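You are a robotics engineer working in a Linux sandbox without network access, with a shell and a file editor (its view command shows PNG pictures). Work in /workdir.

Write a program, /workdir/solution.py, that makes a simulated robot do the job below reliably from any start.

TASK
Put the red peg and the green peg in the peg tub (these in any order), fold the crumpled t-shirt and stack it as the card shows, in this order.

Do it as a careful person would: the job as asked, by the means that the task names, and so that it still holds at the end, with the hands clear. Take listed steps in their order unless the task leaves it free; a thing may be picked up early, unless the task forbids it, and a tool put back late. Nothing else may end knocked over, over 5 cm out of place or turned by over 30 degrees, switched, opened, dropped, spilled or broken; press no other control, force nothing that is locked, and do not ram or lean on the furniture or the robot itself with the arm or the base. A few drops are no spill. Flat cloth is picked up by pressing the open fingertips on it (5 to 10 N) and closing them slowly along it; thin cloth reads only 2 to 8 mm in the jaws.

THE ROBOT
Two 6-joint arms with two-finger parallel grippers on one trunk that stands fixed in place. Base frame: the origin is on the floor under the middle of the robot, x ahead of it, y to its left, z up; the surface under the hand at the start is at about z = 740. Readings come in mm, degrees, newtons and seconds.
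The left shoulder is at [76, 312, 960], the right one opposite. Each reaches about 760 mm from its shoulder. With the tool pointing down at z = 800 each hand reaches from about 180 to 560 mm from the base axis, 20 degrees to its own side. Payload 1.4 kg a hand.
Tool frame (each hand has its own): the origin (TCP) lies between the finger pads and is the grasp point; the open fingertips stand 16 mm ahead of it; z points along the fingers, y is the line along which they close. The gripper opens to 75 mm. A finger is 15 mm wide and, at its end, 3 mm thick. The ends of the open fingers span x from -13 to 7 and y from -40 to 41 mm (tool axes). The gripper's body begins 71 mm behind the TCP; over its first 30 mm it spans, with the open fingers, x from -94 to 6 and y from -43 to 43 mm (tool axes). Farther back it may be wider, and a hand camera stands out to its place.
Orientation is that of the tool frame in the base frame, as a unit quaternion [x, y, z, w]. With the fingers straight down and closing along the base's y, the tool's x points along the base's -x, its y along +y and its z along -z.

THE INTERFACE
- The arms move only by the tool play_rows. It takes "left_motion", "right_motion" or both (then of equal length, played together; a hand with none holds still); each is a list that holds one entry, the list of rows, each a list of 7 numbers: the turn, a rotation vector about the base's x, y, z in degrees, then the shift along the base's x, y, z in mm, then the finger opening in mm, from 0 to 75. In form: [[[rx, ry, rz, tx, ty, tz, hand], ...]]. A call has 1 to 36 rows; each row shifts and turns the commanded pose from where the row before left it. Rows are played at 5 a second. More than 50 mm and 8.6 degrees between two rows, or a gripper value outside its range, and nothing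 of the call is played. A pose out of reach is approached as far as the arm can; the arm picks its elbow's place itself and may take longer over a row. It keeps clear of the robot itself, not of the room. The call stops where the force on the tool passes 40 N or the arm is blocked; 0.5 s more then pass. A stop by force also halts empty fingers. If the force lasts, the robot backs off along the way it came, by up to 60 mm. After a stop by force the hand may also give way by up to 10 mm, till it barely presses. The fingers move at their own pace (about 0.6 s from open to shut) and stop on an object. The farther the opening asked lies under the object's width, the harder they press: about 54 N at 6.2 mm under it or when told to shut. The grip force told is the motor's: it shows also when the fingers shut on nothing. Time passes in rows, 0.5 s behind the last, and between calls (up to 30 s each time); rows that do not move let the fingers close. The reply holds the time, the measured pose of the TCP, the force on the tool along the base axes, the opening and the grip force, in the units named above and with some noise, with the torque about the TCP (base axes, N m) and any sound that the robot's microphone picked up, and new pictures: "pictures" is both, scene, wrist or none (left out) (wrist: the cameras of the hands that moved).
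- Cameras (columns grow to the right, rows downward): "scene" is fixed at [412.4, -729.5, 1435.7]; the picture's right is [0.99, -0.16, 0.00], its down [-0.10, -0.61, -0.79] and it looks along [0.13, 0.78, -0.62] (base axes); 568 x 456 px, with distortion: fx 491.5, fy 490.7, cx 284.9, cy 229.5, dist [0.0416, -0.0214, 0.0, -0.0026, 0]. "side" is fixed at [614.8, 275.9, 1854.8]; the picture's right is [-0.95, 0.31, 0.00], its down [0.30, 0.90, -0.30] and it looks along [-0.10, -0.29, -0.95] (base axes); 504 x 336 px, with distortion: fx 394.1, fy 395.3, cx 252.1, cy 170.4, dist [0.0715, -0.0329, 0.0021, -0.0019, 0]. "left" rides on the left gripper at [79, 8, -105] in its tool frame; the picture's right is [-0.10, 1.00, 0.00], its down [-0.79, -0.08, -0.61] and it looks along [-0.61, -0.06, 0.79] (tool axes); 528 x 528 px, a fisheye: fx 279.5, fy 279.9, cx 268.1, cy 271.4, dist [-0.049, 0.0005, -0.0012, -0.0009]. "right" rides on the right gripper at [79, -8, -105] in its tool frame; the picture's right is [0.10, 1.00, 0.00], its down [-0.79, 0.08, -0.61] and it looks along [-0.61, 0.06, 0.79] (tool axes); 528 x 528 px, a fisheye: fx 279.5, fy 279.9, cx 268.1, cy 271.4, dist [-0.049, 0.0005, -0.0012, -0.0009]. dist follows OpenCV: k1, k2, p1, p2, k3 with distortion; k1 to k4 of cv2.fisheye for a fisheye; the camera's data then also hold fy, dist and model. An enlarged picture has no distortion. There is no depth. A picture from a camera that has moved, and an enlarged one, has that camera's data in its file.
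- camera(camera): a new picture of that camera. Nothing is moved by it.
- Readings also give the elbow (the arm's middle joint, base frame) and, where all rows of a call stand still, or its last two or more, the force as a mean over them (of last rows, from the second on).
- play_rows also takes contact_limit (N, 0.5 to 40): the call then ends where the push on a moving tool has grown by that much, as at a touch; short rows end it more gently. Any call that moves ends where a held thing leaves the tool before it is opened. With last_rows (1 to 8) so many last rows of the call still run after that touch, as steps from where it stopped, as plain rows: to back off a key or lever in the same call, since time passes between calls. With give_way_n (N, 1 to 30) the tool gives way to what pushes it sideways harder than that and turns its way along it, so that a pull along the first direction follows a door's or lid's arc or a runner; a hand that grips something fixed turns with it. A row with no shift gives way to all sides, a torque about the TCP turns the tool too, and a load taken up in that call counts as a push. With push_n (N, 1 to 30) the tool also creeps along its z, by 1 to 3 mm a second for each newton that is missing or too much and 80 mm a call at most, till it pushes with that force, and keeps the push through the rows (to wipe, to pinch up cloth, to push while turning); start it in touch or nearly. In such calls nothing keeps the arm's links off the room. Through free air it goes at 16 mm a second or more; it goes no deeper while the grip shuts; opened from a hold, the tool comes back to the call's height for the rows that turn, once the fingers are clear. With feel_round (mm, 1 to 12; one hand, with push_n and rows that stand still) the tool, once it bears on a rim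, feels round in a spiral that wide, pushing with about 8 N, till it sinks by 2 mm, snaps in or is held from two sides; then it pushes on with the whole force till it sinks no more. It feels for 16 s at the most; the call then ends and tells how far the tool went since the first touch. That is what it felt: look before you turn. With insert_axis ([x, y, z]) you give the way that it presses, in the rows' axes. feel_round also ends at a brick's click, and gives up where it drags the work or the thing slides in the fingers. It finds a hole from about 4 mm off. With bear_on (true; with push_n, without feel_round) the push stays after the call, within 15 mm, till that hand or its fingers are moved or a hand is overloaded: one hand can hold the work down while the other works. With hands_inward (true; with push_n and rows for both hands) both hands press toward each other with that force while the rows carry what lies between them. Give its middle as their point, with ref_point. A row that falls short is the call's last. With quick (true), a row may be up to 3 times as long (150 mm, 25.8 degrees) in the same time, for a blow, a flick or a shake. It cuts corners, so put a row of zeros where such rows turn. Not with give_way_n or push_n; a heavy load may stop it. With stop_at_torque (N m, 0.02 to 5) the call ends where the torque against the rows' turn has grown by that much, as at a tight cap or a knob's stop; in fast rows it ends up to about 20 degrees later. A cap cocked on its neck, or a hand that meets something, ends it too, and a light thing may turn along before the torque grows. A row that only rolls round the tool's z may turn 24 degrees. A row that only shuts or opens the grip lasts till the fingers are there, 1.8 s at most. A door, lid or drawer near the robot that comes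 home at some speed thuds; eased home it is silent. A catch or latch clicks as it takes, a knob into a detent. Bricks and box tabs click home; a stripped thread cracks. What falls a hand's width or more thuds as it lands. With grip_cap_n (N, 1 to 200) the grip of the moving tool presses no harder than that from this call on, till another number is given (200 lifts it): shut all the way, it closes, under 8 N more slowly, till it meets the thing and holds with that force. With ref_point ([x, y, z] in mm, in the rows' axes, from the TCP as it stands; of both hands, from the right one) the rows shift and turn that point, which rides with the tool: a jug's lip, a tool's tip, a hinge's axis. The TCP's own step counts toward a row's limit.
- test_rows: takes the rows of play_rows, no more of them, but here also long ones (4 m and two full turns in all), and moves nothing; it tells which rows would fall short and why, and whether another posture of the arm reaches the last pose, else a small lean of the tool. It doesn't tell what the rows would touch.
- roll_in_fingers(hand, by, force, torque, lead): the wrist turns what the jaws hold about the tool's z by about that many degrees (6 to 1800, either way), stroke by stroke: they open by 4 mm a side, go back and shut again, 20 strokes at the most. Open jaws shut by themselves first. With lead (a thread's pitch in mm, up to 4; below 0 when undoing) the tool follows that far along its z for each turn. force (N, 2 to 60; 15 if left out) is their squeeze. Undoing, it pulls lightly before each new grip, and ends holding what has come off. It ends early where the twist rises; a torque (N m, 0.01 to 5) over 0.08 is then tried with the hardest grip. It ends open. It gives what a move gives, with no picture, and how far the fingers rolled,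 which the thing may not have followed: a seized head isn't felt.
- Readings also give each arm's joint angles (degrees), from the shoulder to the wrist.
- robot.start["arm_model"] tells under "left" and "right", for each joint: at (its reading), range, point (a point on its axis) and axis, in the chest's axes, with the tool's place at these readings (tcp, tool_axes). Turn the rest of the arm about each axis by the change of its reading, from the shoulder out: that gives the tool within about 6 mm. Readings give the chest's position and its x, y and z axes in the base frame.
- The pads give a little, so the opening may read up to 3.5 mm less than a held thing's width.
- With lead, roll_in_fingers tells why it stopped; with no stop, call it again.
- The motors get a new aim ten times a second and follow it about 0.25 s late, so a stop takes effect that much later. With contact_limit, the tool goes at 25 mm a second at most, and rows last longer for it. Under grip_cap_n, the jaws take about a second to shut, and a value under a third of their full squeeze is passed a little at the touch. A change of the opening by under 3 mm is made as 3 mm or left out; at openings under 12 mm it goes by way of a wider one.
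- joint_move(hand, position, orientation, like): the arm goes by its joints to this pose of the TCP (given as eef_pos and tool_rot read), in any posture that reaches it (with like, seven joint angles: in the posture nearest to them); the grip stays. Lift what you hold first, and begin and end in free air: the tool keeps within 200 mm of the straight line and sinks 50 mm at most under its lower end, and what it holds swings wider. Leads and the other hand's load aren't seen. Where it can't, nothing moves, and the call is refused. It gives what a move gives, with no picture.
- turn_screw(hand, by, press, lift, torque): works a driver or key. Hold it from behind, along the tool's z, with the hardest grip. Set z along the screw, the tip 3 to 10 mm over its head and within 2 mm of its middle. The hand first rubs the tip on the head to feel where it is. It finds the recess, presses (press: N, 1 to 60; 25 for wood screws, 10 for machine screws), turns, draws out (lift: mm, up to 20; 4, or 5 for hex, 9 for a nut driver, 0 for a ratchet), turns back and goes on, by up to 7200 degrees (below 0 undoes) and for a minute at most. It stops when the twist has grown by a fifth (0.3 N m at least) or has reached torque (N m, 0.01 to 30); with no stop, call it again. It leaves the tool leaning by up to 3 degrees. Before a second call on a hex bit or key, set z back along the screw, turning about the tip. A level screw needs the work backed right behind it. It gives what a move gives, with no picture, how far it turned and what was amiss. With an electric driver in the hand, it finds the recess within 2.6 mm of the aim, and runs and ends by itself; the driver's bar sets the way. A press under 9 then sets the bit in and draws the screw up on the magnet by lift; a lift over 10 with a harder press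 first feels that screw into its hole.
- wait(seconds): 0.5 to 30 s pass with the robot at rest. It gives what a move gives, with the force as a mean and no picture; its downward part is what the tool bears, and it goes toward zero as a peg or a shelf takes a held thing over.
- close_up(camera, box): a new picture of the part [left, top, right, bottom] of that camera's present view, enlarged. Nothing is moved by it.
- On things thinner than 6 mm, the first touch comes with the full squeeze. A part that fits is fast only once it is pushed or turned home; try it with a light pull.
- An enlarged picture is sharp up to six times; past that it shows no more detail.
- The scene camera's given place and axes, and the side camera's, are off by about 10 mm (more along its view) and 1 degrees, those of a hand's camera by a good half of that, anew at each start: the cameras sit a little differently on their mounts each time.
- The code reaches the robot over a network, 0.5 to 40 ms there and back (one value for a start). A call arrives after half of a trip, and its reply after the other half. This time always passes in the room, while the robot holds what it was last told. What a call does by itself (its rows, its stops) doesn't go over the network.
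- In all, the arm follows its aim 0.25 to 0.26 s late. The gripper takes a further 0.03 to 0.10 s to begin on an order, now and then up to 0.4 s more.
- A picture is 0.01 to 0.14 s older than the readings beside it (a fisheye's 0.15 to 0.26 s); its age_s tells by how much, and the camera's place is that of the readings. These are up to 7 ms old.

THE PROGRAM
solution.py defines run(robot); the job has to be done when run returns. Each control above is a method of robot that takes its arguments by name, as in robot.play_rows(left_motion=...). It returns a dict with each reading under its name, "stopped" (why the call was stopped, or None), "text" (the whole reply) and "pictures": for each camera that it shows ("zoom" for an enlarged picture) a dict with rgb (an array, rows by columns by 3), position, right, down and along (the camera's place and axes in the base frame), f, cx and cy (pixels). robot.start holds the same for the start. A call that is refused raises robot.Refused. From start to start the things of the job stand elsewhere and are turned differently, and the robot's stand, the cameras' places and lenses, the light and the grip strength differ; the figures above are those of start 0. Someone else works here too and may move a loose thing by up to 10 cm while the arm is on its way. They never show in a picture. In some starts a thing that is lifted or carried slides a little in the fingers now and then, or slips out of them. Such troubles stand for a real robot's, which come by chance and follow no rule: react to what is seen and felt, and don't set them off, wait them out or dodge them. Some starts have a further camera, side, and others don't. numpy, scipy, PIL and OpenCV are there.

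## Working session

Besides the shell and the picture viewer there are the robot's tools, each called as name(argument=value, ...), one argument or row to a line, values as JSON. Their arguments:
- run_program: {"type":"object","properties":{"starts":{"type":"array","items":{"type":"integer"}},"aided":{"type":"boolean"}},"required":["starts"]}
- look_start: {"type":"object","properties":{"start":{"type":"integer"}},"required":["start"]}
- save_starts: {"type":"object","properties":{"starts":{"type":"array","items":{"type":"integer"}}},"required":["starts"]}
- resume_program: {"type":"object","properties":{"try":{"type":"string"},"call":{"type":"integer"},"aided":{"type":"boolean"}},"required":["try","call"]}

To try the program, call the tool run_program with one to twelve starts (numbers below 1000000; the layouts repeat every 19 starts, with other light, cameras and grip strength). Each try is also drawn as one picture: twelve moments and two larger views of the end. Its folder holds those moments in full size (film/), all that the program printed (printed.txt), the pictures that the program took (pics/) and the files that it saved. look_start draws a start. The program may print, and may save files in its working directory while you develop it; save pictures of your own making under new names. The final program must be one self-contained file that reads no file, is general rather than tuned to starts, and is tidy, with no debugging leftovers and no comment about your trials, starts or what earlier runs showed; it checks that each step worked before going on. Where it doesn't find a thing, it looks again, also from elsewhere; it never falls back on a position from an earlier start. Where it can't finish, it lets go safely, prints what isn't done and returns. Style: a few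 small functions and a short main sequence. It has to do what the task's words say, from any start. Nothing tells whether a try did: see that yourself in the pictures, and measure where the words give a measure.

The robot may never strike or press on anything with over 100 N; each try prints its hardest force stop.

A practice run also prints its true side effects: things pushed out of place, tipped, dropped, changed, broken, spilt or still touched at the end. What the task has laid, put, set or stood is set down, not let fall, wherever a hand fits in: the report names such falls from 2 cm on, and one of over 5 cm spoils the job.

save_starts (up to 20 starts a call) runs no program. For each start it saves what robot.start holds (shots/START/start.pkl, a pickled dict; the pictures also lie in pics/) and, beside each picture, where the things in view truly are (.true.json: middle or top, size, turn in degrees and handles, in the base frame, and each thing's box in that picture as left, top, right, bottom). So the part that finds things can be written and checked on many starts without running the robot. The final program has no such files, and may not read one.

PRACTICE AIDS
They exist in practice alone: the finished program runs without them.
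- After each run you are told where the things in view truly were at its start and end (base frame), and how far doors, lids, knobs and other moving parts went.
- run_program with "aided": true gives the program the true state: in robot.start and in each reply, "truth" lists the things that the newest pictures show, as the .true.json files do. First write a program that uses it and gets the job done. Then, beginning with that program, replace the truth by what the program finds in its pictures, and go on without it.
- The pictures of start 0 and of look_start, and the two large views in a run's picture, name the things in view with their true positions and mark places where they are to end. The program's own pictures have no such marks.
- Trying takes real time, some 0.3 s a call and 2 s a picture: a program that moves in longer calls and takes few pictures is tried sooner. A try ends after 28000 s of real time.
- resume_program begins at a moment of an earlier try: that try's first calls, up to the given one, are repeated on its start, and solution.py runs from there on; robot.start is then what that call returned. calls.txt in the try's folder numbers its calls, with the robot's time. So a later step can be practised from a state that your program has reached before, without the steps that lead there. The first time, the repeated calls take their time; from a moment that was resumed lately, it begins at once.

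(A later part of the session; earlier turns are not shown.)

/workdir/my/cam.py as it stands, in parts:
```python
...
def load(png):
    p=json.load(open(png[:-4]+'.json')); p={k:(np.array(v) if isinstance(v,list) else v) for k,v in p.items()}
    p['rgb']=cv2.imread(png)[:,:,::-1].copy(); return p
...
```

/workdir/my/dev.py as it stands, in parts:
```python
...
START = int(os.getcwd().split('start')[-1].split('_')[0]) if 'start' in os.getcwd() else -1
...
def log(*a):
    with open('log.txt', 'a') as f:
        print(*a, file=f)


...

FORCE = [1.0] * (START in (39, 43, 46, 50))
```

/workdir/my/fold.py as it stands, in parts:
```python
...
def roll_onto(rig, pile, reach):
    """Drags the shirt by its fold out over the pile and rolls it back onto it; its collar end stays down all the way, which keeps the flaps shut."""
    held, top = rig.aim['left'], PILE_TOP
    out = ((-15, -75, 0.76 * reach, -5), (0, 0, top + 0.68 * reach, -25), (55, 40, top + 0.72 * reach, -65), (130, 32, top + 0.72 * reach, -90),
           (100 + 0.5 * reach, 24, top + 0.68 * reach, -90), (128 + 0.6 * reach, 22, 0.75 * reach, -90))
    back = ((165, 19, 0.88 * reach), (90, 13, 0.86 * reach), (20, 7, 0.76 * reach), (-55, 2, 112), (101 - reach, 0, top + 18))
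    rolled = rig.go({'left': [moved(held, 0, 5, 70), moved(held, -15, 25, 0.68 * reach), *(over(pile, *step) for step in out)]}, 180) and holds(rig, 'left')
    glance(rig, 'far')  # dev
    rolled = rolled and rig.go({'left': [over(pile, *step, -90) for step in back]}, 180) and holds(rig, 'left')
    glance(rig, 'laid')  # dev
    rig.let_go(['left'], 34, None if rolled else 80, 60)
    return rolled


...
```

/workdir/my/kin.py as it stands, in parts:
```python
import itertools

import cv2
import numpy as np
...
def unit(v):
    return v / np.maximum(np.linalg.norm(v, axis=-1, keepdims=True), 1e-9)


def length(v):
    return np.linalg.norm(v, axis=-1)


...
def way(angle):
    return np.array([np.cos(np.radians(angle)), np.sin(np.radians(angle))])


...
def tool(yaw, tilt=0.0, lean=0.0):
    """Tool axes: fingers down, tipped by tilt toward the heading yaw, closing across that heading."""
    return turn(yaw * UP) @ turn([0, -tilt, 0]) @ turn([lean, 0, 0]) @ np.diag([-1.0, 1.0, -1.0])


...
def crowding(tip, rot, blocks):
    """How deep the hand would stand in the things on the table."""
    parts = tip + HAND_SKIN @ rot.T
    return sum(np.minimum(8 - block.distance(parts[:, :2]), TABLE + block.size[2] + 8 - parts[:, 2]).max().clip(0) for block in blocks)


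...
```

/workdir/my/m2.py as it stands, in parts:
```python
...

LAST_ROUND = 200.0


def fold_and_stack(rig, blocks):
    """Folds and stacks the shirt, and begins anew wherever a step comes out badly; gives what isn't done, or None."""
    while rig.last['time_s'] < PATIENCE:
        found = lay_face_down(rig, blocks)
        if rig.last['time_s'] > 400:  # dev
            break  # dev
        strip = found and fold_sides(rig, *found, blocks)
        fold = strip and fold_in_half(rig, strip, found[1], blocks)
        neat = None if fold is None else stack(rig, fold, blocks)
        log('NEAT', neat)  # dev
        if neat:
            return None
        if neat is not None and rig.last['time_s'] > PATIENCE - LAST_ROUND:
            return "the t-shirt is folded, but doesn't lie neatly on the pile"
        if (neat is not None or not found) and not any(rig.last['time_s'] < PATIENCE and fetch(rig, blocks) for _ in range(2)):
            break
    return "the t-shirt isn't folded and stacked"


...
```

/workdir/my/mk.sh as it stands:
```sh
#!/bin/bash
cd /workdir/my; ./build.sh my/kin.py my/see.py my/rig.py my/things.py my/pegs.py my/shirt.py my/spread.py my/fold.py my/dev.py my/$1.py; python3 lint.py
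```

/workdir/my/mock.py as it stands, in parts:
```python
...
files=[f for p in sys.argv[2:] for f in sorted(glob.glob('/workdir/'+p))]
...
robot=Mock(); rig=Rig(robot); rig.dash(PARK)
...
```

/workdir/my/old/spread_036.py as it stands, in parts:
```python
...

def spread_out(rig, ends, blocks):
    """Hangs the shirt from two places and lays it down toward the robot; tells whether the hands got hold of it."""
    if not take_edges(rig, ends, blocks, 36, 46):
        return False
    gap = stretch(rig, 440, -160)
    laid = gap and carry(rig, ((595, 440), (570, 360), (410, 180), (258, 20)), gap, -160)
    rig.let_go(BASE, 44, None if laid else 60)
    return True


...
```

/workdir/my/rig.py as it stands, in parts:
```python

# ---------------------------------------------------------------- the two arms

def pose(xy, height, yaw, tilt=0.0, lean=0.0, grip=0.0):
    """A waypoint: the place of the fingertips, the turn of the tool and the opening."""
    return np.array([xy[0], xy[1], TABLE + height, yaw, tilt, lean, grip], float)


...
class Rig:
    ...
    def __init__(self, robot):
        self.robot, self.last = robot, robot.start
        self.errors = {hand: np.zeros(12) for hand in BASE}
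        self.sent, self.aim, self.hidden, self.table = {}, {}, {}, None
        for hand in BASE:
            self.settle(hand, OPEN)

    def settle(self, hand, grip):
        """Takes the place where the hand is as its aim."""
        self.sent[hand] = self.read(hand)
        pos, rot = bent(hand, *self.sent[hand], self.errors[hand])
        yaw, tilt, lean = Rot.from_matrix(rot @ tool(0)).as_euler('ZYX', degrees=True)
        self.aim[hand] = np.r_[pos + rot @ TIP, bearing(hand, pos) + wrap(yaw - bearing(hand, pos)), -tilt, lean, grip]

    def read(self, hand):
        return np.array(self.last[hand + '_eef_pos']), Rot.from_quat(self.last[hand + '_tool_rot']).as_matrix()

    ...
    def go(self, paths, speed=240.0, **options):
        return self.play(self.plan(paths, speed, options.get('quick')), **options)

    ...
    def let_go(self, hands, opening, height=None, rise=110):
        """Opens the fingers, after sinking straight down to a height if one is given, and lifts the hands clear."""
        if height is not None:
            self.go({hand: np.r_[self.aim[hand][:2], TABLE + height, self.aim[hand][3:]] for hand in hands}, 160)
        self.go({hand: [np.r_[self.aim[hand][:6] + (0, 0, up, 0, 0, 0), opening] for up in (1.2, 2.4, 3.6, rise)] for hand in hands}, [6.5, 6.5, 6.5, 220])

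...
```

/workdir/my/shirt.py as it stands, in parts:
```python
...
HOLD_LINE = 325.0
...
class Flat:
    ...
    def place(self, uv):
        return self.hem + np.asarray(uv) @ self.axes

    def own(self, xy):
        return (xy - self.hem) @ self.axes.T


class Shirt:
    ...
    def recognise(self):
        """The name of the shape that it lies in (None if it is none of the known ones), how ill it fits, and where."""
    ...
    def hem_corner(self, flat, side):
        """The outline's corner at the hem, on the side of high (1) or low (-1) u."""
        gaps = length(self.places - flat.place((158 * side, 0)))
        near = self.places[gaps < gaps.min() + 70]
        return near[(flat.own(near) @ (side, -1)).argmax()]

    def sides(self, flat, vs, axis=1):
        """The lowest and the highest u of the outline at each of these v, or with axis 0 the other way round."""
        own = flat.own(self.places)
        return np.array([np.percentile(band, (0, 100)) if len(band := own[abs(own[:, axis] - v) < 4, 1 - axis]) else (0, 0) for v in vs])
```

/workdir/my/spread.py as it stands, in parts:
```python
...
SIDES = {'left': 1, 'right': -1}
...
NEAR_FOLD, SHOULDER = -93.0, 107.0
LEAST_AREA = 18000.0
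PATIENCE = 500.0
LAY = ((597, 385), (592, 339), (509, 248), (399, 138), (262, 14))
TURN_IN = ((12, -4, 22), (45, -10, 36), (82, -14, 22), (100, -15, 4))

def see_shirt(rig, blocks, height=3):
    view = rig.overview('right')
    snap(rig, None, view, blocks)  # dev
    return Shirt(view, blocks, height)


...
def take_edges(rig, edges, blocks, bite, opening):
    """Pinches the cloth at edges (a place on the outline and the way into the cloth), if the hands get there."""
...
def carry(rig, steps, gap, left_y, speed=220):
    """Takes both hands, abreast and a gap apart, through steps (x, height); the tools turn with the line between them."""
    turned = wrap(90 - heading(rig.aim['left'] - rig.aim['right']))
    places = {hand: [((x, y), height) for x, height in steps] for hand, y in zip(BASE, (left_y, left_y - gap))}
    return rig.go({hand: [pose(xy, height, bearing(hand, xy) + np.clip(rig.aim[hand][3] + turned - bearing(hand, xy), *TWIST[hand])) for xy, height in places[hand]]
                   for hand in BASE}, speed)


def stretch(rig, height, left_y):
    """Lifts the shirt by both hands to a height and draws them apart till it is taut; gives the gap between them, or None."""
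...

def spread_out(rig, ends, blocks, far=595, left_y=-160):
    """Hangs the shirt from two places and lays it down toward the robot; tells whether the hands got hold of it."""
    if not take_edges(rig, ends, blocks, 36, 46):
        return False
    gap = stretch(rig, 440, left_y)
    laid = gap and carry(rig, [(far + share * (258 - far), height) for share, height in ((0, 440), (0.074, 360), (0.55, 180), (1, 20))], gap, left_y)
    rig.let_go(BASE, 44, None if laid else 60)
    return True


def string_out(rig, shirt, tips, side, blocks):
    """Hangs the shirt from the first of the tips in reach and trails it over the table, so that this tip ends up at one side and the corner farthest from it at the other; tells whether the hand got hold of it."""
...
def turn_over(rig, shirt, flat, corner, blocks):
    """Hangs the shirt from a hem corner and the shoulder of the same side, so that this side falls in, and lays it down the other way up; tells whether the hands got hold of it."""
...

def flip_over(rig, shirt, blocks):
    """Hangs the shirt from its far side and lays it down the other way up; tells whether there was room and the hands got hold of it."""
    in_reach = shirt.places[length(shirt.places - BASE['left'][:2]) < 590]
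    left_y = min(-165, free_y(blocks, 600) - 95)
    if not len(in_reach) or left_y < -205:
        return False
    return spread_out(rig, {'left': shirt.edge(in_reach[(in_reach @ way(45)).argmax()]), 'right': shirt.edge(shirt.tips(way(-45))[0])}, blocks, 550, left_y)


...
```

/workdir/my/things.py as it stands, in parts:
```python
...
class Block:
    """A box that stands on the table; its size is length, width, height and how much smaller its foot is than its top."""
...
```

```bash
cd /workdir/my; cp spread.py old/spread_054.py; cp fold.py old/fold_054.py; cp m2.py old/m2_054.py
python3 - <<'E'
import re
s=open('spread.py').read()
a=s.index('def flip_over'); 
s=s[:a]+'''def draw_flat(rig, shirt, flat, pulls, blocks):
    """Pulls the far side out where a pleat narrows the shirt, using up one of the pulls; tells whether it did."""
    vs = np.arange(120, 390, 20)
    near = np.poly1d(np.polyfit(vs, shirt.sides(flat, vs)[:, 0], 1))
    lack = {part: width + near(v) - shirt.sides(flat, [v])[0, 1] for part, (v, width, _, _) in SMOOTH_LAY.items()}
    log('lack', {part: round(by) for part, by in lack.items()}, pulls)  # dev
    if not (part := next((part for part in pulls if lack[part] > SMOOTH_LAY[part][2]), None)):
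        return False
    pulls.remove(part)
    v, _, _, toward = SMOOTH_LAY[part]
    edge = flat.own(shirt.hem_corner(flat, 1)) + (0, 15) if part == 'hem' else (shirt.sides(flat, [v])[0, 1], v)
    if take_edges(rig, {'right': (flat.place(edge), -flat.axes[0])}, blocks, 22, 30):
        spot = rig.aim['right']
        ends = [pose(spot[:2] + by * unit(toward @ flat.axes), 14, *spot[3:6]) for by in np.arange(4, min(lack[part] + 10, 85), 4)]
        clear = list(itertools.takewhile(lambda end: not crowding(end[:3], tool(*end[3:6]), blocks), ends)) or ends[:1]
        rig.go({'right': [clear[0], clear[-1]]}, 100)
        rig.let_go(['right'], 30)
    return True


def ready_to_fold(shirt, flat):
    """Whether the shirt lies smooth, with its near side turned in at the right place."""
    shoulder, waist, far = shirt.sides(flat, range(300, 400, 20))[:, 0], shirt.sides(flat, range(60, 300, 40))[:, 0], shirt.sides(flat, range(30, 220, 30))[:, 1]
    log('near', shirt.sides(flat, range(20, 420, 40)).T.astype(int).tolist(), shirt.sides(flat, range(-90, 150, 20), 0).T.astype(int).tolist())  # dev
    return np.all(abs(shoulder - NEAR_FOLD) < 23) and np.all(abs(waist - NEAR_FOLD) < 30) and np.all(abs(far - 160) < 16)


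def next_hold(shirt, shape, flat, done):
    """The tips to string the shirt out by, the best first, and the side to take that tip to; the aim is a hem corner at the left and the opposite sleeve at the right."""
    last = done[-1]
    if last == 'turned' and shirt.shows_print and shape != 'flat':
        return shirt.tips(way(45)), 'left'
    tips = shirt.tips(way(-90 * SIDES[last] if last in SIDES else -50 - 7 * (len(done) // 6 % 3)))
    if shape in ('yokeless', 'flat' if shirt.shows_print else 'mirrored'):
        return [shirt.hem_corner(flat, 1 if shirt.shows_print else -1), *tips], 'left'
    if last not in SIDES and shirt.area < 60000:
        return shirt.tips(way(-90)), 'left'
    if last == 'spread' and tips[0][0] < HOLD_LINE:
        return shirt.tips(way(0)), 'left'
    return tips, 'right'


def lay_face_down(rig, blocks):
    """Spreads the shirt by its ends till it lies face down with its near side in; gives it and where it lies, or None if it isn't to be had."""
    done, pulls = [None], []
    while rig.time_used() < 1 and (shirt := see_shirt(rig, blocks)).area > LEAST_AREA:
        last, (shape, misfit, flat) = done[-1], shirt.recognise()
        if shape == 'flat' and not shirt.shows_print:
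            if last == 'turned' and draw_flat(rig, shirt, flat, pulls, blocks):
                continue
            if misfit < 0.033 and ready_to_fold(shirt, flat):
                return shirt, flat
        ends = {'left': shirt.tips(way(90))[0], 'right': shirt.tips(way(-110 if last == 'left' and shirt.shows_print else -90))[0]}
        tips, side = next_hold(shirt, shape, flat, done)
        if shape == 'diagonal' and turn_over(rig, shirt, flat, ends['left'], blocks):
            done.append('turned')
            pulls = ['hem', 'sleeve', 'hem']
        elif last in SIDES and length(ends['left'] - ends['right']) > 420 and spread_out(rig, {hand: shirt.edge(end) for hand, end in ends.items()}, blocks):
            done.append('spread')
        elif string_out(rig, shirt, tips, side, blocks):
            done.append(side)
        else:
            return None
        log('did', done[-1])  # dev
'''
s=s.replace("PATIENCE = 500.0\n","SMOOTH_LAY = {'hem': (30, 262, 20, np.array([1, -0.15])), 'sleeve': (325, 342, 30, np.array([1, 0.1]))}\n")
s=s.replace("def spread_out(rig, ends, blocks, far=595, left_y=-160):","def spread_out(rig, ends, blocks):")
s=s.replace("""    gap = stretch(rig, 440, left_y)
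    laid = gap and carry(rig, [(far + share * (258 - far), height) for share, height in ((0, 440), (0.074, 360), (0.55, 180), (1, 20))], gap, left_y)""","""    gap = stretch(rig, 440, -160)
    laid = gap and carry(rig, SPREAD, gap, -160)""")
s=s.replace("LAY = ((597","SPREAD = ((595, 440), (570, 360), (410, 180), (258, 20))\nLAY = ((597",1) if s.count("\nLAY = ((597")==1 else 1/0
open('spread.py','w').write(s)
r=open('rig.py').read()
r=r.replace("self.robot, self.last = robot, robot.start\n","self.robot, self.last, self.began = robot, robot.start, time.monotonic()\n")
r=r.replace("    def settle(self","""    def time_used(self):
        \"\"\"The share of the time allowed for the job that has passed, by the robot's clock or the real one.\"\"\"
        return max(self.last['time_s'] / ROBOT_SECONDS, (time.monotonic() - self.began) / REAL_SECONDS)

    def settle(self""",1)
r=r.replace("# ---------------------------------------------------------------- the two arms\n\n","# ---------------------------------------------------------------- the two arms\n\nROBOT_SECONDS, REAL_SECONDS = 200.0, 22000.0\n\n\n",1)
open('rig.py','w').write(r)
k=open('kin.py').read().replace("import itertools\n","import itertools\nimport time\n",1); open('kin.py','w').write(k)
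m=open('m2.py').read()
m=m.replace("LAST_ROUND = 200.0\n\n\n","").replace("while rig.last['time_s'] < PATIENCE:","while rig.time_used() < 1:").replace("rig.last['time_s'] > PATIENCE - LAST_ROUND","rig.time_used() > 0.85").replace("rig.last['time_s'] < PATIENCE and fetch","rig.time_used() < 1 and fetch").replace("> 400:  # dev","> 0:  # dev")
open('m2.py','w').write(m)
d=open('dev.py').read().replace("FORCE = [1.0] * (START in (39, 43, 46, 50))",""); open('dev.py','w').write(d)
E
grep -n "SMOOTH_LAY =\|^SPREAD\|^LAY" spread.py; ./mk.sh m2; cat mock.py | head -60
grep -H '^over' ../runs/05[234]_start*/log.txt | cut -c9-140
```

```text
10:SMOOTH_LAY = {'hem': (30, 262, 20, np.array([1, -0.15])), 'sleeve': (325, 342, 30, np.array([1, 0.1]))}
11:SPREAD = ((595, 440), (570, 360), (410, 180), (258, 20))
12:LAY = ((597, 385), (592, 339), (509, 248), (399, 138), (262, 14))
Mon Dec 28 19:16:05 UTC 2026
unused: ['START', 'CALLS', 'restore']
lines 1296
"""python3 my/mock.py 'expr' view-globs... : dry run of solution.py pieces with saved views"""
import sys,glob,pickle,os
os.makedirs('/tmp/mock_start16',exist_ok=True); os.chdir('/tmp/mock_start16'); os.system('rm -f *')
C={}; exec(open("/workdir/my/coll.py").read(),C)
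exec(open('/workdir/solution.py').read())
def view_of(d):
    v=View.__new__(View); vars(v).update(d); return v
files=[f for p in sys.argv[2:] for f in sorted(glob.glob('/workdir/'+p))]
class Mock:
    def __init__(s):
        s.start=pickle.load(open('/workdir/shots/16/start.pkl','rb')); s.r=dict(s.start); s.t=0
    def play_rows(s,left_motion=None,right_motion=None,**k):
        r=s.r=dict(s.r,stopped=None,text=''); n=len((left_motion or right_motion)[0]); worst=99; where=None
        assert not(left_motion and right_motion) or len(left_motion[0])==len(right_motion[0])
        for i in range(n):
            P={}
            for h,m in (('left',left_motion),('right',right_motion)):
                if m:
                    row=np.array(m[0][i]); lim=3 if k.get('quick') else 1
                    assert length(row[:3])<=8.6*lim and length(row[3:6])<=50*lim and 0<=row[6]<=75,(h,row)
                    r[h+'_eef_pos']=np.array(r[h+'_eef_pos'])+row[3:6]; r[h+'_tool_rot']=(Rot.from_rotvec(row[:3],degrees=True)*Rot.from_quat(r[h+'_tool_rot'])).as_quat(); r[h+'_grip_width']=max(row[6],WIDTH)
                R=Rot.from_quat(r[h+'_tool_rot']).as_matrix(); tip=r[h+'_eef_pos']+R@TIP
                if m and slack(h,tip,R)<0: r['text']+=' SLACK %s %d %s %.0f'%(h,i,np.int32(tip),slack(h,tip,R))
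                y,t,l=Rot.from_matrix(R@tool(0)).as_euler('ZYX',degrees=True); P[h]=np.r_[tip,y,-t,l,0]
            g=C['gap'](P['left'],P['right']); where=(i,np.int32(P['left']),np.int32(P['right'])) if g<worst else where; worst=min(worst,g)
        if worst<32: r['text']+=' GAP %.0f %s %s %s'%(worst,*where)
        s.t+=n/5+.5; r['time_s']=s.t; return r
    def test_rows(s,**k):
        kept,t=dict(s.r),s.t; r=s.play_rows(**k,quick=True); s.r,s.t=kept,t
        return {'text':'fall short' if 'GAP -' in r['text'] else 'ok'}
    def wait(s,seconds): s.t+=seconds; return s.r
    def camera(s,camera): return {}
WIDTH=3.5
class Done(Exception): pass
def look(self,hand):
    if not files: raise Done
    d=pickle.load(open(files.pop(0),'rb')); return view_of(d['view'])
Rig.look=look; keep=lambda *a,**k:None
robot=Mock(); rig=Rig(robot); rig.dash(PARK)
blocks=[Block((335,381),3,PILE),Block((601,369),-85,TUB)]
try: exec(sys.argv[1])
except Done: pass
052_start0/log.txt:over [[-1.0, 11.0], [2.0, 5.0]] sun [ 12. -29.] skew 5
052_start0/log.txt:over [[9.0, 9.0], [9.0, 2.0]] sun [  9.8 -19.1] skew 3
052_start0/log.txt:over [[13.0, 7.0], [10.0, 5.0]] sun [  4.8 -15.9] skew 3
052_start0/log.txt:over [[13.0, 7.0], [10.0, 5.0]] sun [  4.8 -15.9] skew 3
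052_start12/log.txt:over [[1.0, 9.0], [0.0, -3.0]] sun [  0.9 -15.1] skew 2
052_start12/log.txt:over [[9.0, 3.0], [-3.0, 2.0]] sun [-3.7 -7.6] skew 1
052_start12/log.txt:over [[9.0, 3.0], [-3.0, 2.0]] sun [-3.7 -7.6] skew 1
052_start15/log.txt:over [[-12.0, 11.0], [8.0, 10.0]] sun [ 16.1 -19.4] skew 1
052_start15/log.txt:over [[2.0, 13.0], [5.0, 10.0]] sun [  7.6 -19.8] skew -5
052_start15/log.txt:over [[5.0, 15.0], [4.0, 7.0]] sun [  1.  -23.2] skew -4
052_start15/log.txt:over [[5.0, 15.0], [4.0, 7.0]] sun [  1.  -23.2] skew -4
052_start3/log.txt:over [[-2.0, 18.0], [4.0, 1.0]] sun [ 11.6 -25.2] skew -5
052_start3/log.txt:over [[6.0, 15.0], [3.0, 6.0]] sun [  8.6 -21.5] skew -4
052_start3/log.txt:over [[6.0, 15.0], [3.0, 6.0]] sun [  8.6 -21.5] skew -4
052_start4/log.txt:over [[-1.0, 11.0], [8.0, -7.0]] sun [ 15.9 -20.9] skew 2
052_start4/log.txt:over [[5.0, 6.0], [4.0, -0.0]] sun [ 9.3 -7.8] skew 1
052_start4/log.txt:over [[5.0, 6.0], [4.0, -0.0]] sun [ 9.3 -7.8] skew 1
052_start6/log.txt:over [[-12.0, -7.0], [-18.0, 6.0]] sun [ 35.3 -14.1] skew 1
052_start6/log.txt:over [[-4.0, -7.0], [-18.0, 16.0]] sun [27.1 -1.8] skew 0
052_start6/log.txt:over [[-4.0, -7.0], [-18.0, 16.0]] sun [27.1 -1.8] skew 0
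052_start7/log.txt:over [[-0.0, 7.0], [1.0, -9.0]] sun [  5.2 -23.4] skew 4
052_start7/log.txt:over [[12.0, -0.0], [-6.0, 4.0]] sun [-6.1 -7.9] skew 3
052_start7/log.txt:over [[12.0, -0.0], [-6.0, 4.0]] sun [-6.1 -7.9] skew 3
052_start8/log.txt:over [[3.0, -2.0], [0.0, 10.0]] sun [ -1.2 -14.3] skew 1
052_start8/log.txt:over [[15.0, 1.0], [-4.0, 11.0]] sun [-11.3 -16.7] skew 3
052_start8/log.txt:over [[15.0, 1.0], [-6.0, 10.0]] sun [-18.  -18.1] skew 3
053_start21/log.txt:over [[5.0, -7.0], [-2.0, 4.0]] sun [-11.6   4.6] skew 0 collar 4
053_start21/log.txt:over [[8.0, -3.0], [-1.0, 3.0]] sun [-14.   -1.7] skew 1 collar 1
053_start24/log.txt:over [[7.0, 16.0], [5.0, 1.0]] sun [  2. -23.] skew 1 collar -21
053_start24/log.txt:over [[11.0, 11.0], [5.0, 8.0]] sun [  0.1 -12.1] skew -3 collar -19
053_start30/log.txt:over [[2.0, 8.0], [6.0, 7.0]] sun [  5.4 -14.5] skew -7 collar -29
053_start30/log.txt:over [[9.0, 4.0], [-4.0, 13.0]] sun [-3.3 -7.4] skew -4 collar -16
053_start30/log.txt:over [[9.0, 4.0], [-4.0, 13.0]] sun [-3.3 -7.4] skew -4 collar -16
053_start33/log.txt:over [[13.0, 7.0], [2.0, 5.0]] sun [-3.7 -4.3] skew 0 collar -4
053_start33/log.txt:over [[19.0, 5.0], [4.0, 12.0]] sun [-4.5  5.9] skew 2 collar 9
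054_start38/log.txt:over [[-7.0, 7.0], [3.0, 8.0]] sun [  3.4 -13.1] skew 0 collar -19 waves 134.0
054_start38/log.txt:over [[0.0, 1.0], [-4.0, 16.0]] sun [-6.  -5.5] skew 1 collar -9 waves 138.0
054_start38/log.txt:over [[0.0, 1.0], [-4.0, 16.0]] sun [-6.  -5.5] skew 1 collar -9 waves 138.0
054_start41/log.txt:over [[4.0, -2.0], [10.0, 15.0]] sun [ 3.3 -9.3] skew -1 collar -18 waves 138.0
054_start41/log.txt:over [[11.0, -5.0], [10.0, 15.0]] sun [-2.6 -6.6] skew 0 collar -13 waves 139.0
054_start41/log.txt:over [[11.0, -5.0], [10.0, 15.0]] sun [-2.6 -6.6] skew 0 collar -13 waves 139.0
054_start43/log.txt:over [[-3.0, 7.0], [3.0, 13.0]] sun [-1.4 -1.6] skew -7 collar -22 waves 100.0
054_start43/log.txt:over [[8.0, 3.0], [2.0, 29.0]] sun [-5.6 15.7] skew -1 collar 7 waves 137.0
054_start43/log.txt:over [[8.0, 3.0], [2.0, 29.0]] sun [-5.6 15.7] skew -1 collar 7 waves 137.0
054_start48/log.txt:over [[5.0, 13.0], [-14.0, 2.0]] sun [-12.5 -27.2] skew 6 collar -20 waves 133.0
054_start48/log.txt:over [[17.0, 14.0], [-20.0, 6.0]] sun [-15.5 -28.1] skew 0 collar -34 waves 138.0
054_start48/log.txt:over [[17.0, 14.0], [-20.0, 6.0]] sun [-15.5 -28.1] skew 0 collar -34 waves 138.0
054_start49/log.txt:over [[-13.0, 11.0], [-0.0, 8.0]] sun [  6.6 -15.9] skew -1 collar -24 waves 136.0
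054_start49/log.txt:over [[-4.0, 4.0], [-3.0, 18.0]] sun [ 1.  -2.3] skew 0 collar -9 waves 138.0
054_start49/log.txt:over [[-4.0, 4.0], [-3.0, 18.0]] sun [ 1.  -2.3] skew 0 collar -9 waves 138.0
```

```bash
cd /workdir/my; sed -i 's/(101 - reach, 0, top + 18)/(104 - reach, 0, top + 18)/' fold.py
sed -i "s/^ROBOT_SECONDS, REAL_SECONDS = 200.0/ROBOT_SECONDS, REAL_SECONDS = 235.0/" rig.py
python3 - <<'E'
s=open('spread.py').read()
s=s.replace("        ends = {'left': shirt.tips(way(90))[0]","        if last == 'turned' or rig.last['time_s'] > 185:  # dev\n            return None  # dev\n        ends = {'left': shirt.tips(way(90))[0]",1)
open('spread.py','w').write(s)
E
./mk.sh m2
cat > /tmp/g2.py <<'E'
snap=glance=lambda *a,**k:0
for s,ks in ((40,(6,7,7,7,7)),(39,(4,5,5,5,5)),(50,(4,5,5,5)),(46,(6,7,7,7,7)),(41,(4,5))):
    fs=['/workdir/runs/054_start%d/k%02d_look.pkl'%(s,k) for k in ks]; d=pickle.load(open(fs[0],'rb'))
    blocks=[Block(b['centre'],b['facing'],b['size']) for b in d['blocks']]
    files[:]=fs; robot.t=-1e4
    log('CASE',s)
    try: log('RES',lay_face_down(rig,blocks))
    except Done: pass
E
cd ..; time python3 my/mock.py "$(cat /tmp/g2.py)"; grep -v '^can\|^stretch' /tmp/mock_start16/log.txt | grep -v '^  \[' | cut -c1-150 | head -60; grep -c 'SLACK\|GAP' /tmp/mock_start16/log.txt; grep -A8 -m1 '^lack' /tmp/mock_start16/log.txt | cut -c1-150
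```

```text
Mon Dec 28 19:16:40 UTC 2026
unused: ['START', 'CALLS', 'restore']
lines 1298
CASE 40
fit diagonal [ 297.5 -390.   -37.5] 0.032 False 97772.0
pinch {'left': array([ 253.5, -155.2,  740. ,   33. ,    0. ,    0. ,   36. ]), 'right': array([ 511.2, -419.2,  740. ,   45.2,    0. ,    0. ,   36. 
turn [ 250. -148.] [ 517.5 -424.1] 499
did turned
fit flat [ 337.8 -320.   -87.9] 0.051 False 98404.0
lack {'hem': 51, 'sleeve': 12} ['hem', 'sleeve', 'hem']
pinch {'right': array([ 477.6, -115.2,  740. ,   83.9,    0. ,    0. ,   30. ])}
fit flat [ 337.8 -320.   -87.9] 0.051 False 98404.0
lack {'hem': 51, 'sleeve': 12} ['sleeve', 'hem']
pinch {'right': array([ 477.6, -115.2,  740. ,   83.9,    0. ,    0. ,   30. ])}
fit flat [ 337.8 -320.   -87.9] 0.051 False 98404.0
lack {'hem': 51, 'sleeve': 12} ['sleeve']
RES None
CASE 39
fit diagonal [ 315.1 -410.8  -38.4] 0.036 True 103812.0
pinch {'left': array([ 247.7, -179.6,  740. ,   41.4,    0. ,    0. ,   36. ]), 'right': array([ 532. , -446.2,  740. ,   52.8,    0. ,    0. ,   36. 
turn [ 242. -174.] [ 538.3 -451.1] 495
did turned
fit flat [ 361.9 -309.4 -103.6] 0.046 False 111196.0
lack {'hem': -12, 'sleeve': 20} ['hem', 'sleeve', 'hem']
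RES None
CASE 50
fit diagonal [ 278.2 -392.9  -43.5] 0.037 True 89308.0
pinch {'left': array([ 251. , -151.4,  740. ,   32.9,    0. ,    0. ,   36. ]), 'right': array([ 488.1, -444.6,  740. ,   41.3,    0. ,    0. ,   36. 
turn [ 248. -144.] [ 493.9 -450.1] 482
did turned
fit flat [ 354.4 -319.5 -103.5] 0.013 False 107116.0
lack {'hem': 20, 'sleeve': 16} ['hem', 'sleeve', 'hem']
pinch {'right': array([ 543.7, -167. ,  740. ,   75.4,    0. ,    0. ,   30. ])}
fit flat [ 354.4 -319.5 -103.5] 0.013 False 107116.0
lack {'hem': 20, 'sleeve': 16} ['sleeve', 'hem']
pinch {'right': array([ 543.7, -167. ,  740. ,   75.4,    0. ,    0. ,   30. ])}
fit flat [ 354.4 -319.5 -103.5] 0.013 False 107116.0
lack {'hem': 20, 'sleeve': 16} ['sleeve']
near [[-83, -83, -81, -79, -79, -77, -75, -77, -76, -71], [157, 160, 161, 163, 161, 159, 204, 234, 243, 184]] [[0, 7, 4, 0, 0, 0, 0, 0, 0, 0, 1, 0], [
RES (<__main__.Shirt object at 0x7f487b243050>, <__main__.Flat object at 0x7f487b227930>)
CASE 46
fit diagonal [ 293.7 -394.6  -35.5] 0.040 False 99072.0
pinch {'left': array([ 248.6, -147.6,  740. ,   32.9,    0. ,    0. ,   36. ]), 'right': array([ 504.8, -413.6,  740. ,   55.7,    0. ,    0. ,   36. 
turn [ 246. -140.] [ 511.3 -418.2] 499
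did turned
fit flat [ 341.  -330.   -86.2] 0.070 False 104276.0
lack {'hem': 52, 'sleeve': 11} ['hem', 'sleeve', 'hem']
pinch {'right': array([ 452. , -121.4,  740. ,   94.5,    0. ,    0. ,   30. ])}
fit flat [ 341.  -330.   -86.2] 0.070 False 104276.0
lack {'hem': 52, 'sleeve': 11} ['sleeve', 'hem']
pinch {'right': array([ 452. , -121.4,  740. ,   94.5,    0. ,    0. ,   30. ])}
fit flat [ 341.  -330.   -86.2] 0.070 False 104276.0
lack {'hem': 52, 'sleeve': 11} ['sleeve']
RES None
CASE 41
fit diagonal [ 313.6 -396.   -36.2] 0.029 True 106004.0
pinch {'left': array([ 255.2, -143.3,  740. ,   23.8,    0. ,    0. ,   36. ]), 'right': array([ 527.8, -420.1,  740. ,   45.6,    0. ,    0. ,   36. 
turn [ 252. -136.] [ 534.3 -424.8] 494
did turned
fit flat [ 369.  -317.9  -99.5] 0.011 False 116844.0
lack {'hem': -11, 'sleeve': 20} ['hem', 'sleeve', 'hem']
near [[-102, -107, -107, -106, -104, -105, -101, -96, -94, -88], [155, 160, 162, 164, 164, 160, 203, 226, 224, 175]] [[-1, 3, 2, 1, 1, 2, 0, 0, 0, -1,
RES (<__main__.Shirt object at 0x7f487b2f1490>, <__main__.Flat object at 0x7f487b2279a0>)
0
lack {'hem': 51, 'sleeve': 12} ['hem', 'sleeve', 'hem']
can ok
  [-9973.7|1] r [ 478 -115  870] e[0 0 0 0 0 0] F[0 0 0] w30.0 f0 
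pinch {'right': array([ 477.6, -115.2,  740. ,   83.9,    0. ,    0. ,   30. ])}
  [-9972.0|1] r [ 478 -115  742] e[0 0 0 0 0 0] F[0 0 0] w30.0 f0 
  [-9970.3|1] r [ 478 -115  732] e[0 0 0 0 0 0] F[0 0 0] w3.5 f0 
  [-9968.8|1] r [ 536 -104  754] e[0 0 0 0 0 0] F[0 0 0] w3.5 f0 
  [-9967.1|1] r [ 537 -104  864] e[0 0 0 0 0 0] F[0 0 0] w30.0 f0 
  [-9965.8|1] l [235 295 960] e[0 0 0 0 0 0] F[-1  1 -1] w75.0 f0 r [ 300 -215 1090] e[0 0 0 0 0 0] F[0 0 0] w75.0 f0 
real	0m4.379s
user	0m4.335s
sys	0m0.155s
```

```bash
cd /workdir; python3 /tmp/f4.py | grep -v '^good' | cut -c1-150
```

```text
A 052_start2/k10 flat 0.027 100 fac -93 near [-56 -66] w [216 220 228 325] corner [157   4] 213 False
A 052_start2/k34 flat 0.035 95 fac -90 near [-39 -72] w [197 210 223 320] corner [158   4] 194 False
A 052_start2/k39 flat 0.051 91 fac -87 near [-24 -74] w [181 199 216 313] corner [155   4] 176 False
A 052_start7/k05 flat 0.050 100 fac -87 near [-59 -88] w [211 228 240 338] corner [147   1] 204 False
A 052_start11/k07 flat 0.071 98 fac -89 near [-67 -82] w [223 233 240 316] corner [150   0] 216 False
A 052_start11/k12 flat 0.038 106 fac -91 near [-69 -91] w [227 237 247 335] corner [155   4] 223 True
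A 052_start11/k20 flat 0.058 98 fac -89 near [-55 -88] w [213 227 242 325] corner [149   0] 202 False
A 053_start21/k09 flat 0.060 99 fac -87 near [-43 -93] w [197 219 237 335] corner [148   2] 187 False
A 053_start26/k07 flat 0.055 103 fac -89 near [-71 -95] w [225 240 250 316] corner [146   0] 215 False
A 053_start30/k07 flat 0.049 101 fac -92 near [-72 -79] w [229 234 240 329] corner [157   6] 229 True
A 053_start35/k07 None 0.147 86 fac -88 near [-30 -71] w [165 202 213 318] corner [160  38] 192 False
A 053_start35/k15 flat 0.040 98 fac -90 near [-51 -79] w [210 221 229 322] corner [156   1] 205 False
A 053_start35/k21 flat 0.024 105 fac -98 near [-82 -70] w [236 242 239 326] corner [151   1] 234 False
A 053_start36/k07 flat 0.098 100 fac -87 near [-59 -99] w [206 234 247 343] corner [131   3] 188 False
A 054_start40/k07 flat 0.051 98 fac -87 near [-51 -81] w [210 223 233 329] corner [154   0] 202 False
A 054_start45/k07 flat 0.037 109 fac -90 near [-81 -94] w [236 246 254 332] corner [155   6] 235 True
A 054_start45/k10 flat 0.024 110 fac -87 near [-68 -95] w [225 237 247 348] corner [152   1] 217 False
A 054_start46/k07 flat 0.070 104 fac -86 near [ -64 -106] w [209 239 253 331] corner [131   0] 191 False
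A 052_start3/k15 None 0.151 84 fac -87 near [-14 -63] w [ 72 190 200 305] corner [165  52] 182 False
B 054_start39/k05 flat 0.046 111 fac -103 near [-114  -75] w [274 268 249 322] corner [154  -4] 273 False
B 054_start40/k13 flat 0.026 102 fac -102 near [-88 -61] w [247 242 234 267] corner [155   2] 245 False
B 054_start42/k07 flat 0.030 103 fac -104 near [-82 -49] w [240 238 267 281] corner [150   0] 236 False
B 054_start50/k05 flat 0.013 107 fac -103 near [-83 -74] w [241 242 237 325] corner [155   7] 239 True
B 052_start2/k05 flat 0.045 99 fac -100 near [-81 -64] w [240 241 233 310] corner [155   7] 238 False
B 052_start3/k12 flat 0.030 104 fac -100 near [-94 -61] w [250 247 240 319] corner [157   6] 254 False
B 052_start11/k35 flat 0.061 100 fac -95 near [-63 -95] w [220 234 244 316] corner [159   1] 219 True
B 053_start32/k05 flat 0.031 110 fac -100 near [-116  -85] w [275 271 261 317] corner [155   5] 275 True
B 053_start32/k11 flat 0.020 112 fac -99 near [-99 -71] w [257 254 246 333] corner [153   9] 254 False
B 053_start37/k20 flat 0.021 108 fac -99 near [-84 -67] w [245 240 252 300] corner [157   8] 243 False
B 054_start50/k13 flat 0.049 88 fac -104 near [-61 -35] w [222 218 237 235] corner [156   0] 220 False
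B 054_start44/k09 flat 0.034 113 fac -107 near [-117  -70] w [274 266 252 315] corner [153   2] 275 False
C 052_start7/k17 flat 0.070 108 fac -92 near [ -87 -102] w [198 254 258 346] corner [95 13] 182 False
C 053_start26/k12 flat 0.069 110 fac -94 near [-100  -92] w [206 260 259 334] corner [156  72] 256 False
C 053_start26/k15 flat 0.054 113 fac -90 near [-88 -98] w [216 252 258 349] corner [162  58] 251 False
C 054_start44/k05 flat 0.020 127 fac -101 near [-160  -99] w [318 305 289 318] corner [153  11] 317 False
```

run_program(
  starts=[7,2,40,42,45,46],
  aided=true,
)

```text
start 7: the program ran to its end; ended at 189 s after 118 calls; force stops 0; side effects: none; picture: runs/055_start7/film.png
truly, at the start (base frame, mm): red peg middle [656.0, 147.0, 747.0], turned -7.0 degrees; peg tub top [588.0, -114.0, 744.0], turned -103.0 degrees; green peg middle [392.0, -62.0, 747.0], turned -124.0 degrees; yellow t-shirt middle [483.0, -253.0, 768.0], its own corners (two of the hem, then the upper outer ends) [[471.0, -308.0, 741.0], [395.0, -222.0, 742.0], [392.0, -229.0, 742.0], [533.0, -267.0, 741.0]], the middle of its top edge [528.0, -193.0, 745.0], 19% lying open; peg tub middle [588.0, -114.0, 762.0], turned -103.0 degrees; folded yellow t-shirt middle [339.0, 109.0, 771.0], turned -86.0 degrees; folded yellow t-shirt middle [352.0, 104.0, 750.0], turned -89.0 degrees
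truly, at the end (base frame, mm): red peg middle [584.0, -82.0, 751.0], turned -59.0 degrees; peg tub top [591.0, -111.0, 744.0], turned -102.0 degrees; green peg middle [602.0, -134.0, 751.0], turned 113.0 degrees; yellow t-shirt middle [342.0, -369.0, 747.0], its own corners (two of the hem, then the upper outer ends) [[262.0, -149.0, 742.0], [453.0, -345.0, 755.0], [253.0, -622.0, 752.0], [508.0, -248.0, 750.0]], the middle of its top edge [441.0, -485.0, 742.0], 59% lying open; folded yellow t-shirt middle [339.0, 109.0, 771.0], turned -86.0 degrees; folded yellow t-shirt middle [352.0, 104.0, 750.0], turned -89.0 degrees
Not done: the t-shirt isn't folded and stacked.

start 2: the program ran to its end; ended at 169 s after 107 calls; force stops 1, the hardest at 40 N; side effects: none; picture: runs/055_start2/film.png
truly, at the start (base frame, mm): red peg middle [480.0, 167.0, 747.0], turned -90.0 degrees; peg tub top [523.0, 34.0, 744.0], turned -121.0 degrees; green peg middle [539.0, 221.0, 747.0], turned -96.0 degrees; yellow t-shirt middle [417.0, -168.0, 768.0], its own corners (two of the hem, then the upper outer ends) [[378.0, -209.0, 741.0], [358.0, -96.0, 742.0], [352.0, -100.0, 742.0], [452.0, -206.0, 741.0]], the middle of its top edge [487.0, -141.0, 745.0], 19% lying open; folded yellow t-shirt middle [280.0, 123.0, 771.0], turned -87.0 degrees; folded yellow t-shirt middle [293.0, 118.0, 750.0], turned -90.0 degrees; peg tub middle [523.0, 34.0, 762.0], turned -121.0 degrees
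truly, at the end (base frame, mm): red peg middle [526.0, 52.0, 751.0], turned -125.0 degrees; peg tub top [523.0, 34.0, 744.0], turned -121.0 degrees; green peg middle [539.0, 16.0, 751.0], turned 56.0 degrees; yellow t-shirt middle [518.0, -313.0, 760.0], its own corners (two of the hem, then the upper outer ends) [[486.0, -80.0, 747.0], [499.0, -118.0, 742.0], [496.0, -437.0, 741.0], [585.0, -422.0, 743.0]], the middle of its top edge [494.0, -452.0, 765.0], 28% lying open; folded yellow t-shirt middle [280.0, 123.0, 771.0], turned -87.0 degrees; folded yellow t-shirt middle [293.0, 118.0, 750.0], turned -90.0 degrees; peg tub middle [523.0, 34.0, 762.0], turned -121.0 degrees
Not done: the t-shirt isn't folded and stacked.

start 40: the program ran to its end; ended at 196 s after 117 calls; force stops 0; side effects: none; picture: runs/055_start40/film.png
truly, at the start (base frame, mm): red peg middle [480.0, 167.0, 747.0], turned -90.0 degrees; peg tub top [523.0, 34.0, 744.0], turned -121.0 degrees; green peg middle [539.0, 221.0, 747.0], turned -96.0 degrees; yellow t-shirt middle [417.0, -168.0, 768.0], its own corners (two of the hem, then the upper outer ends) [[378.0, -209.0, 741.0], [358.0, -96.0, 742.0], [352.0, -100.0, 742.0], [452.0, -206.0, 741.0]], the middle of its top edge [487.0, -141.0, 745.0], 19% lying open; folded yellow t-shirt middle [280.0, 123.0, 771.0], turned -87.0 degrees; folded yellow t-shirt middle [293.0, 118.0, 750.0], turned -90.0 degrees; peg tub middle [523.0, 34.0, 762.0], turned -121.0 degrees
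truly, at the end (base frame, mm): red peg middle [527.0, 52.0, 751.0], turned -130.0 degrees; peg tub top [523.0, 34.0, 744.0], turned -121.0 degrees; green peg middle [531.0, 14.0, 751.0], turned 50.0 degrees; yellow t-shirt middle [342.0, -403.0, 746.0], its own corners (two of the hem, then the upper outer ends) [[258.0, -148.0, 761.0], [399.0, -359.0, 742.0], [252.0, -655.0, 748.0], [534.0, -284.0, 741.0]], the middle of its top edge [450.0, -531.0, 742.0], 69% lying open; folded yellow t-shirt middle [280.0, 123.0, 771.0], turned -87.0 degrees; folded yellow t-shirt middle [293.0, 118.0, 750.0], turned -90.0 degrees; peg tub middle [523.0, 34.0, 762.0], turned -121.0 degrees
Not done: the t-shirt isn't folded and stacked.

start 42: the program ran to its end; ended at 188 s after 117 calls; force stops 0; side effects: none; picture: runs/055_start42/film.png
truly, at the start (base frame, mm): red peg middle [512.0, 42.0, 747.0], turned -105.0 degrees; peg tub top [638.0, 106.0, 744.0], turned -98.0 degrees; green peg middle [422.0, 256.0, 747.0], turned -151.0 degrees; yellow t-shirt middle [508.0, -284.0, 768.0], its own corners (two of the hem, then the upper outer ends) [[485.0, -335.0, 741.0], [429.0, -234.0, 742.0], [425.0, -240.0, 742.0], [555.0, -308.0, 741.0]], the middle of its top edge [566.0, -236.0, 745.0], 19% lying open; folded yellow t-shirt middle [330.0, 106.0, 771.0], turned -91.0 degrees; folded yellow t-shirt middle [340.0, 96.0, 750.0], turned -94.0 degrees
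truly, at the end (base frame, mm): red peg middle [644.0, 121.0, 751.0], turned -49.0 degrees; peg tub top [638.0, 106.0, 744.0], turned -98.0 degrees; green peg middle [627.0, 88.0, 751.0], turned 125.0 degrees; yellow t-shirt middle [357.0, -393.0, 748.0], its own corners (two of the hem, then the upper outer ends) [[561.0, -226.0, 745.0], [561.0, -505.0, 743.0], [257.0, -636.0, 763.0], [249.0, -168.0, 758.0]], the middle of its top edge [207.0, -409.0, 742.0], 81% lying open; folded yellow t-shirt middle [330.0, 106.0, 771.0], turned -91.0 degrees; folded yellow t-shirt middle [340.0, 96.0, 750.0], turned -94.0 degrees
Not done: the t-shirt isn't folded and stacked.

start 45: the program ran to its end; ended at 198 s after 126 calls; force stops 2, the hardest at 40 N; side effects: red peg was let fall 2 cm into its place; picture: runs/055_start45/film.png
truly, at the start (base frame, mm): red peg middle [656.0, 147.0, 747.0], turned -7.0 degrees; peg tub top [588.0, -114.0, 744.0], turned -103.0 degrees; green peg middle [392.0, -62.0, 747.0], turned -124.0 degrees; yellow t-shirt middle [483.0, -253.0, 768.0], its own corners (two of the hem, then the upper outer ends) [[471.0, -308.0, 741.0], [395.0, -222.0, 742.0], [392.0, -229.0, 742.0], [533.0, -267.0, 741.0]], the middle of its top edge [528.0, -193.0, 745.0], 19% lying open; peg tub middle [588.0, -114.0, 762.0], turned -103.0 degrees; folded yellow t-shirt middle [339.0, 109.0, 771.0], turned -86.0 degrees; folded yellow t-shirt middle [352.0, 104.0, 750.0], turned -89.0 degrees
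truly, at the end (base frame, mm): red peg middle [614.0, -131.0, 751.0], turned -75.0 degrees; peg tub top [599.0, -120.0, 744.0], turned -105.0 degrees; green peg middle [578.0, -129.0, 751.0], turned -73.0 degrees; yellow t-shirt middle [341.0, -377.0, 749.0], its own corners (two of the hem, then the upper outer ends) [[269.0, -630.0, 761.0], [485.0, -435.0, 742.0], [300.0, -165.0, 741.0], [458.0, -452.0, 741.0]], the middle of its top edge [368.0, -236.0, 743.0], 47% lying open; folded yellow t-shirt middle [339.0, 109.0, 771.0], turned -86.0 degrees; folded yellow t-shirt middle [352.0, 104.0, 750.0], turned -89.0 degrees
Not done: the t-shirt isn't folded and stacked.

start 46: the program ran to its end; ended at 171 s after 106 calls; force stops 0; side effects: none; picture: runs/055_start46/film.png
truly, at the start (base frame, mm): red peg middle [514.0, 354.0, 747.0], turned -82.0 degrees; peg tub top [655.0, 145.0, 744.0], turned -97.0 degrees; green peg middle [534.0, 137.0, 747.0], turned -96.0 degrees; yellow t-shirt middle [383.0, -155.0, 768.0], its own corners (two of the hem, then the upper outer ends) [[352.0, -201.0, 741.0], [315.0, -92.0, 742.0], [309.0, -97.0, 742.0], [424.0, -187.0, 741.0]], the middle of its top edge [449.0, -118.0, 745.0], 19% lying open; folded yellow t-shirt middle [285.0, 207.0, 771.0], turned -95.0 degrees; folded yellow t-shirt middle [295.0, 194.0, 750.0], turned -97.0 degrees
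truly, at the end (base frame, mm): red peg middle [653.0, 170.0, 751.0], turned -44.0 degrees; peg tub top [654.0, 145.0, 744.0], turned -97.0 degrees; green peg middle [651.0, 127.0, 751.0], turned -54.0 degrees; yellow t-shirt middle [396.0, -337.0, 745.0], its own corners (two of the hem, then the upper outer ends) [[368.0, -122.0, 760.0], [561.0, -144.0, 742.0], [589.0, -476.0, 741.0], [379.0, -414.0, 747.0]], the middle of its top edge [343.0, -524.0, 742.0], 77% lying open; folded yellow t-shirt middle [285.0, 207.0, 771.0], turned -95.0 degrees; folded yellow t-shirt middle [295.0, 194.0, 750.0], turned -97.0 degrees
Not done: the t-shirt isn't folded and stacked.
```

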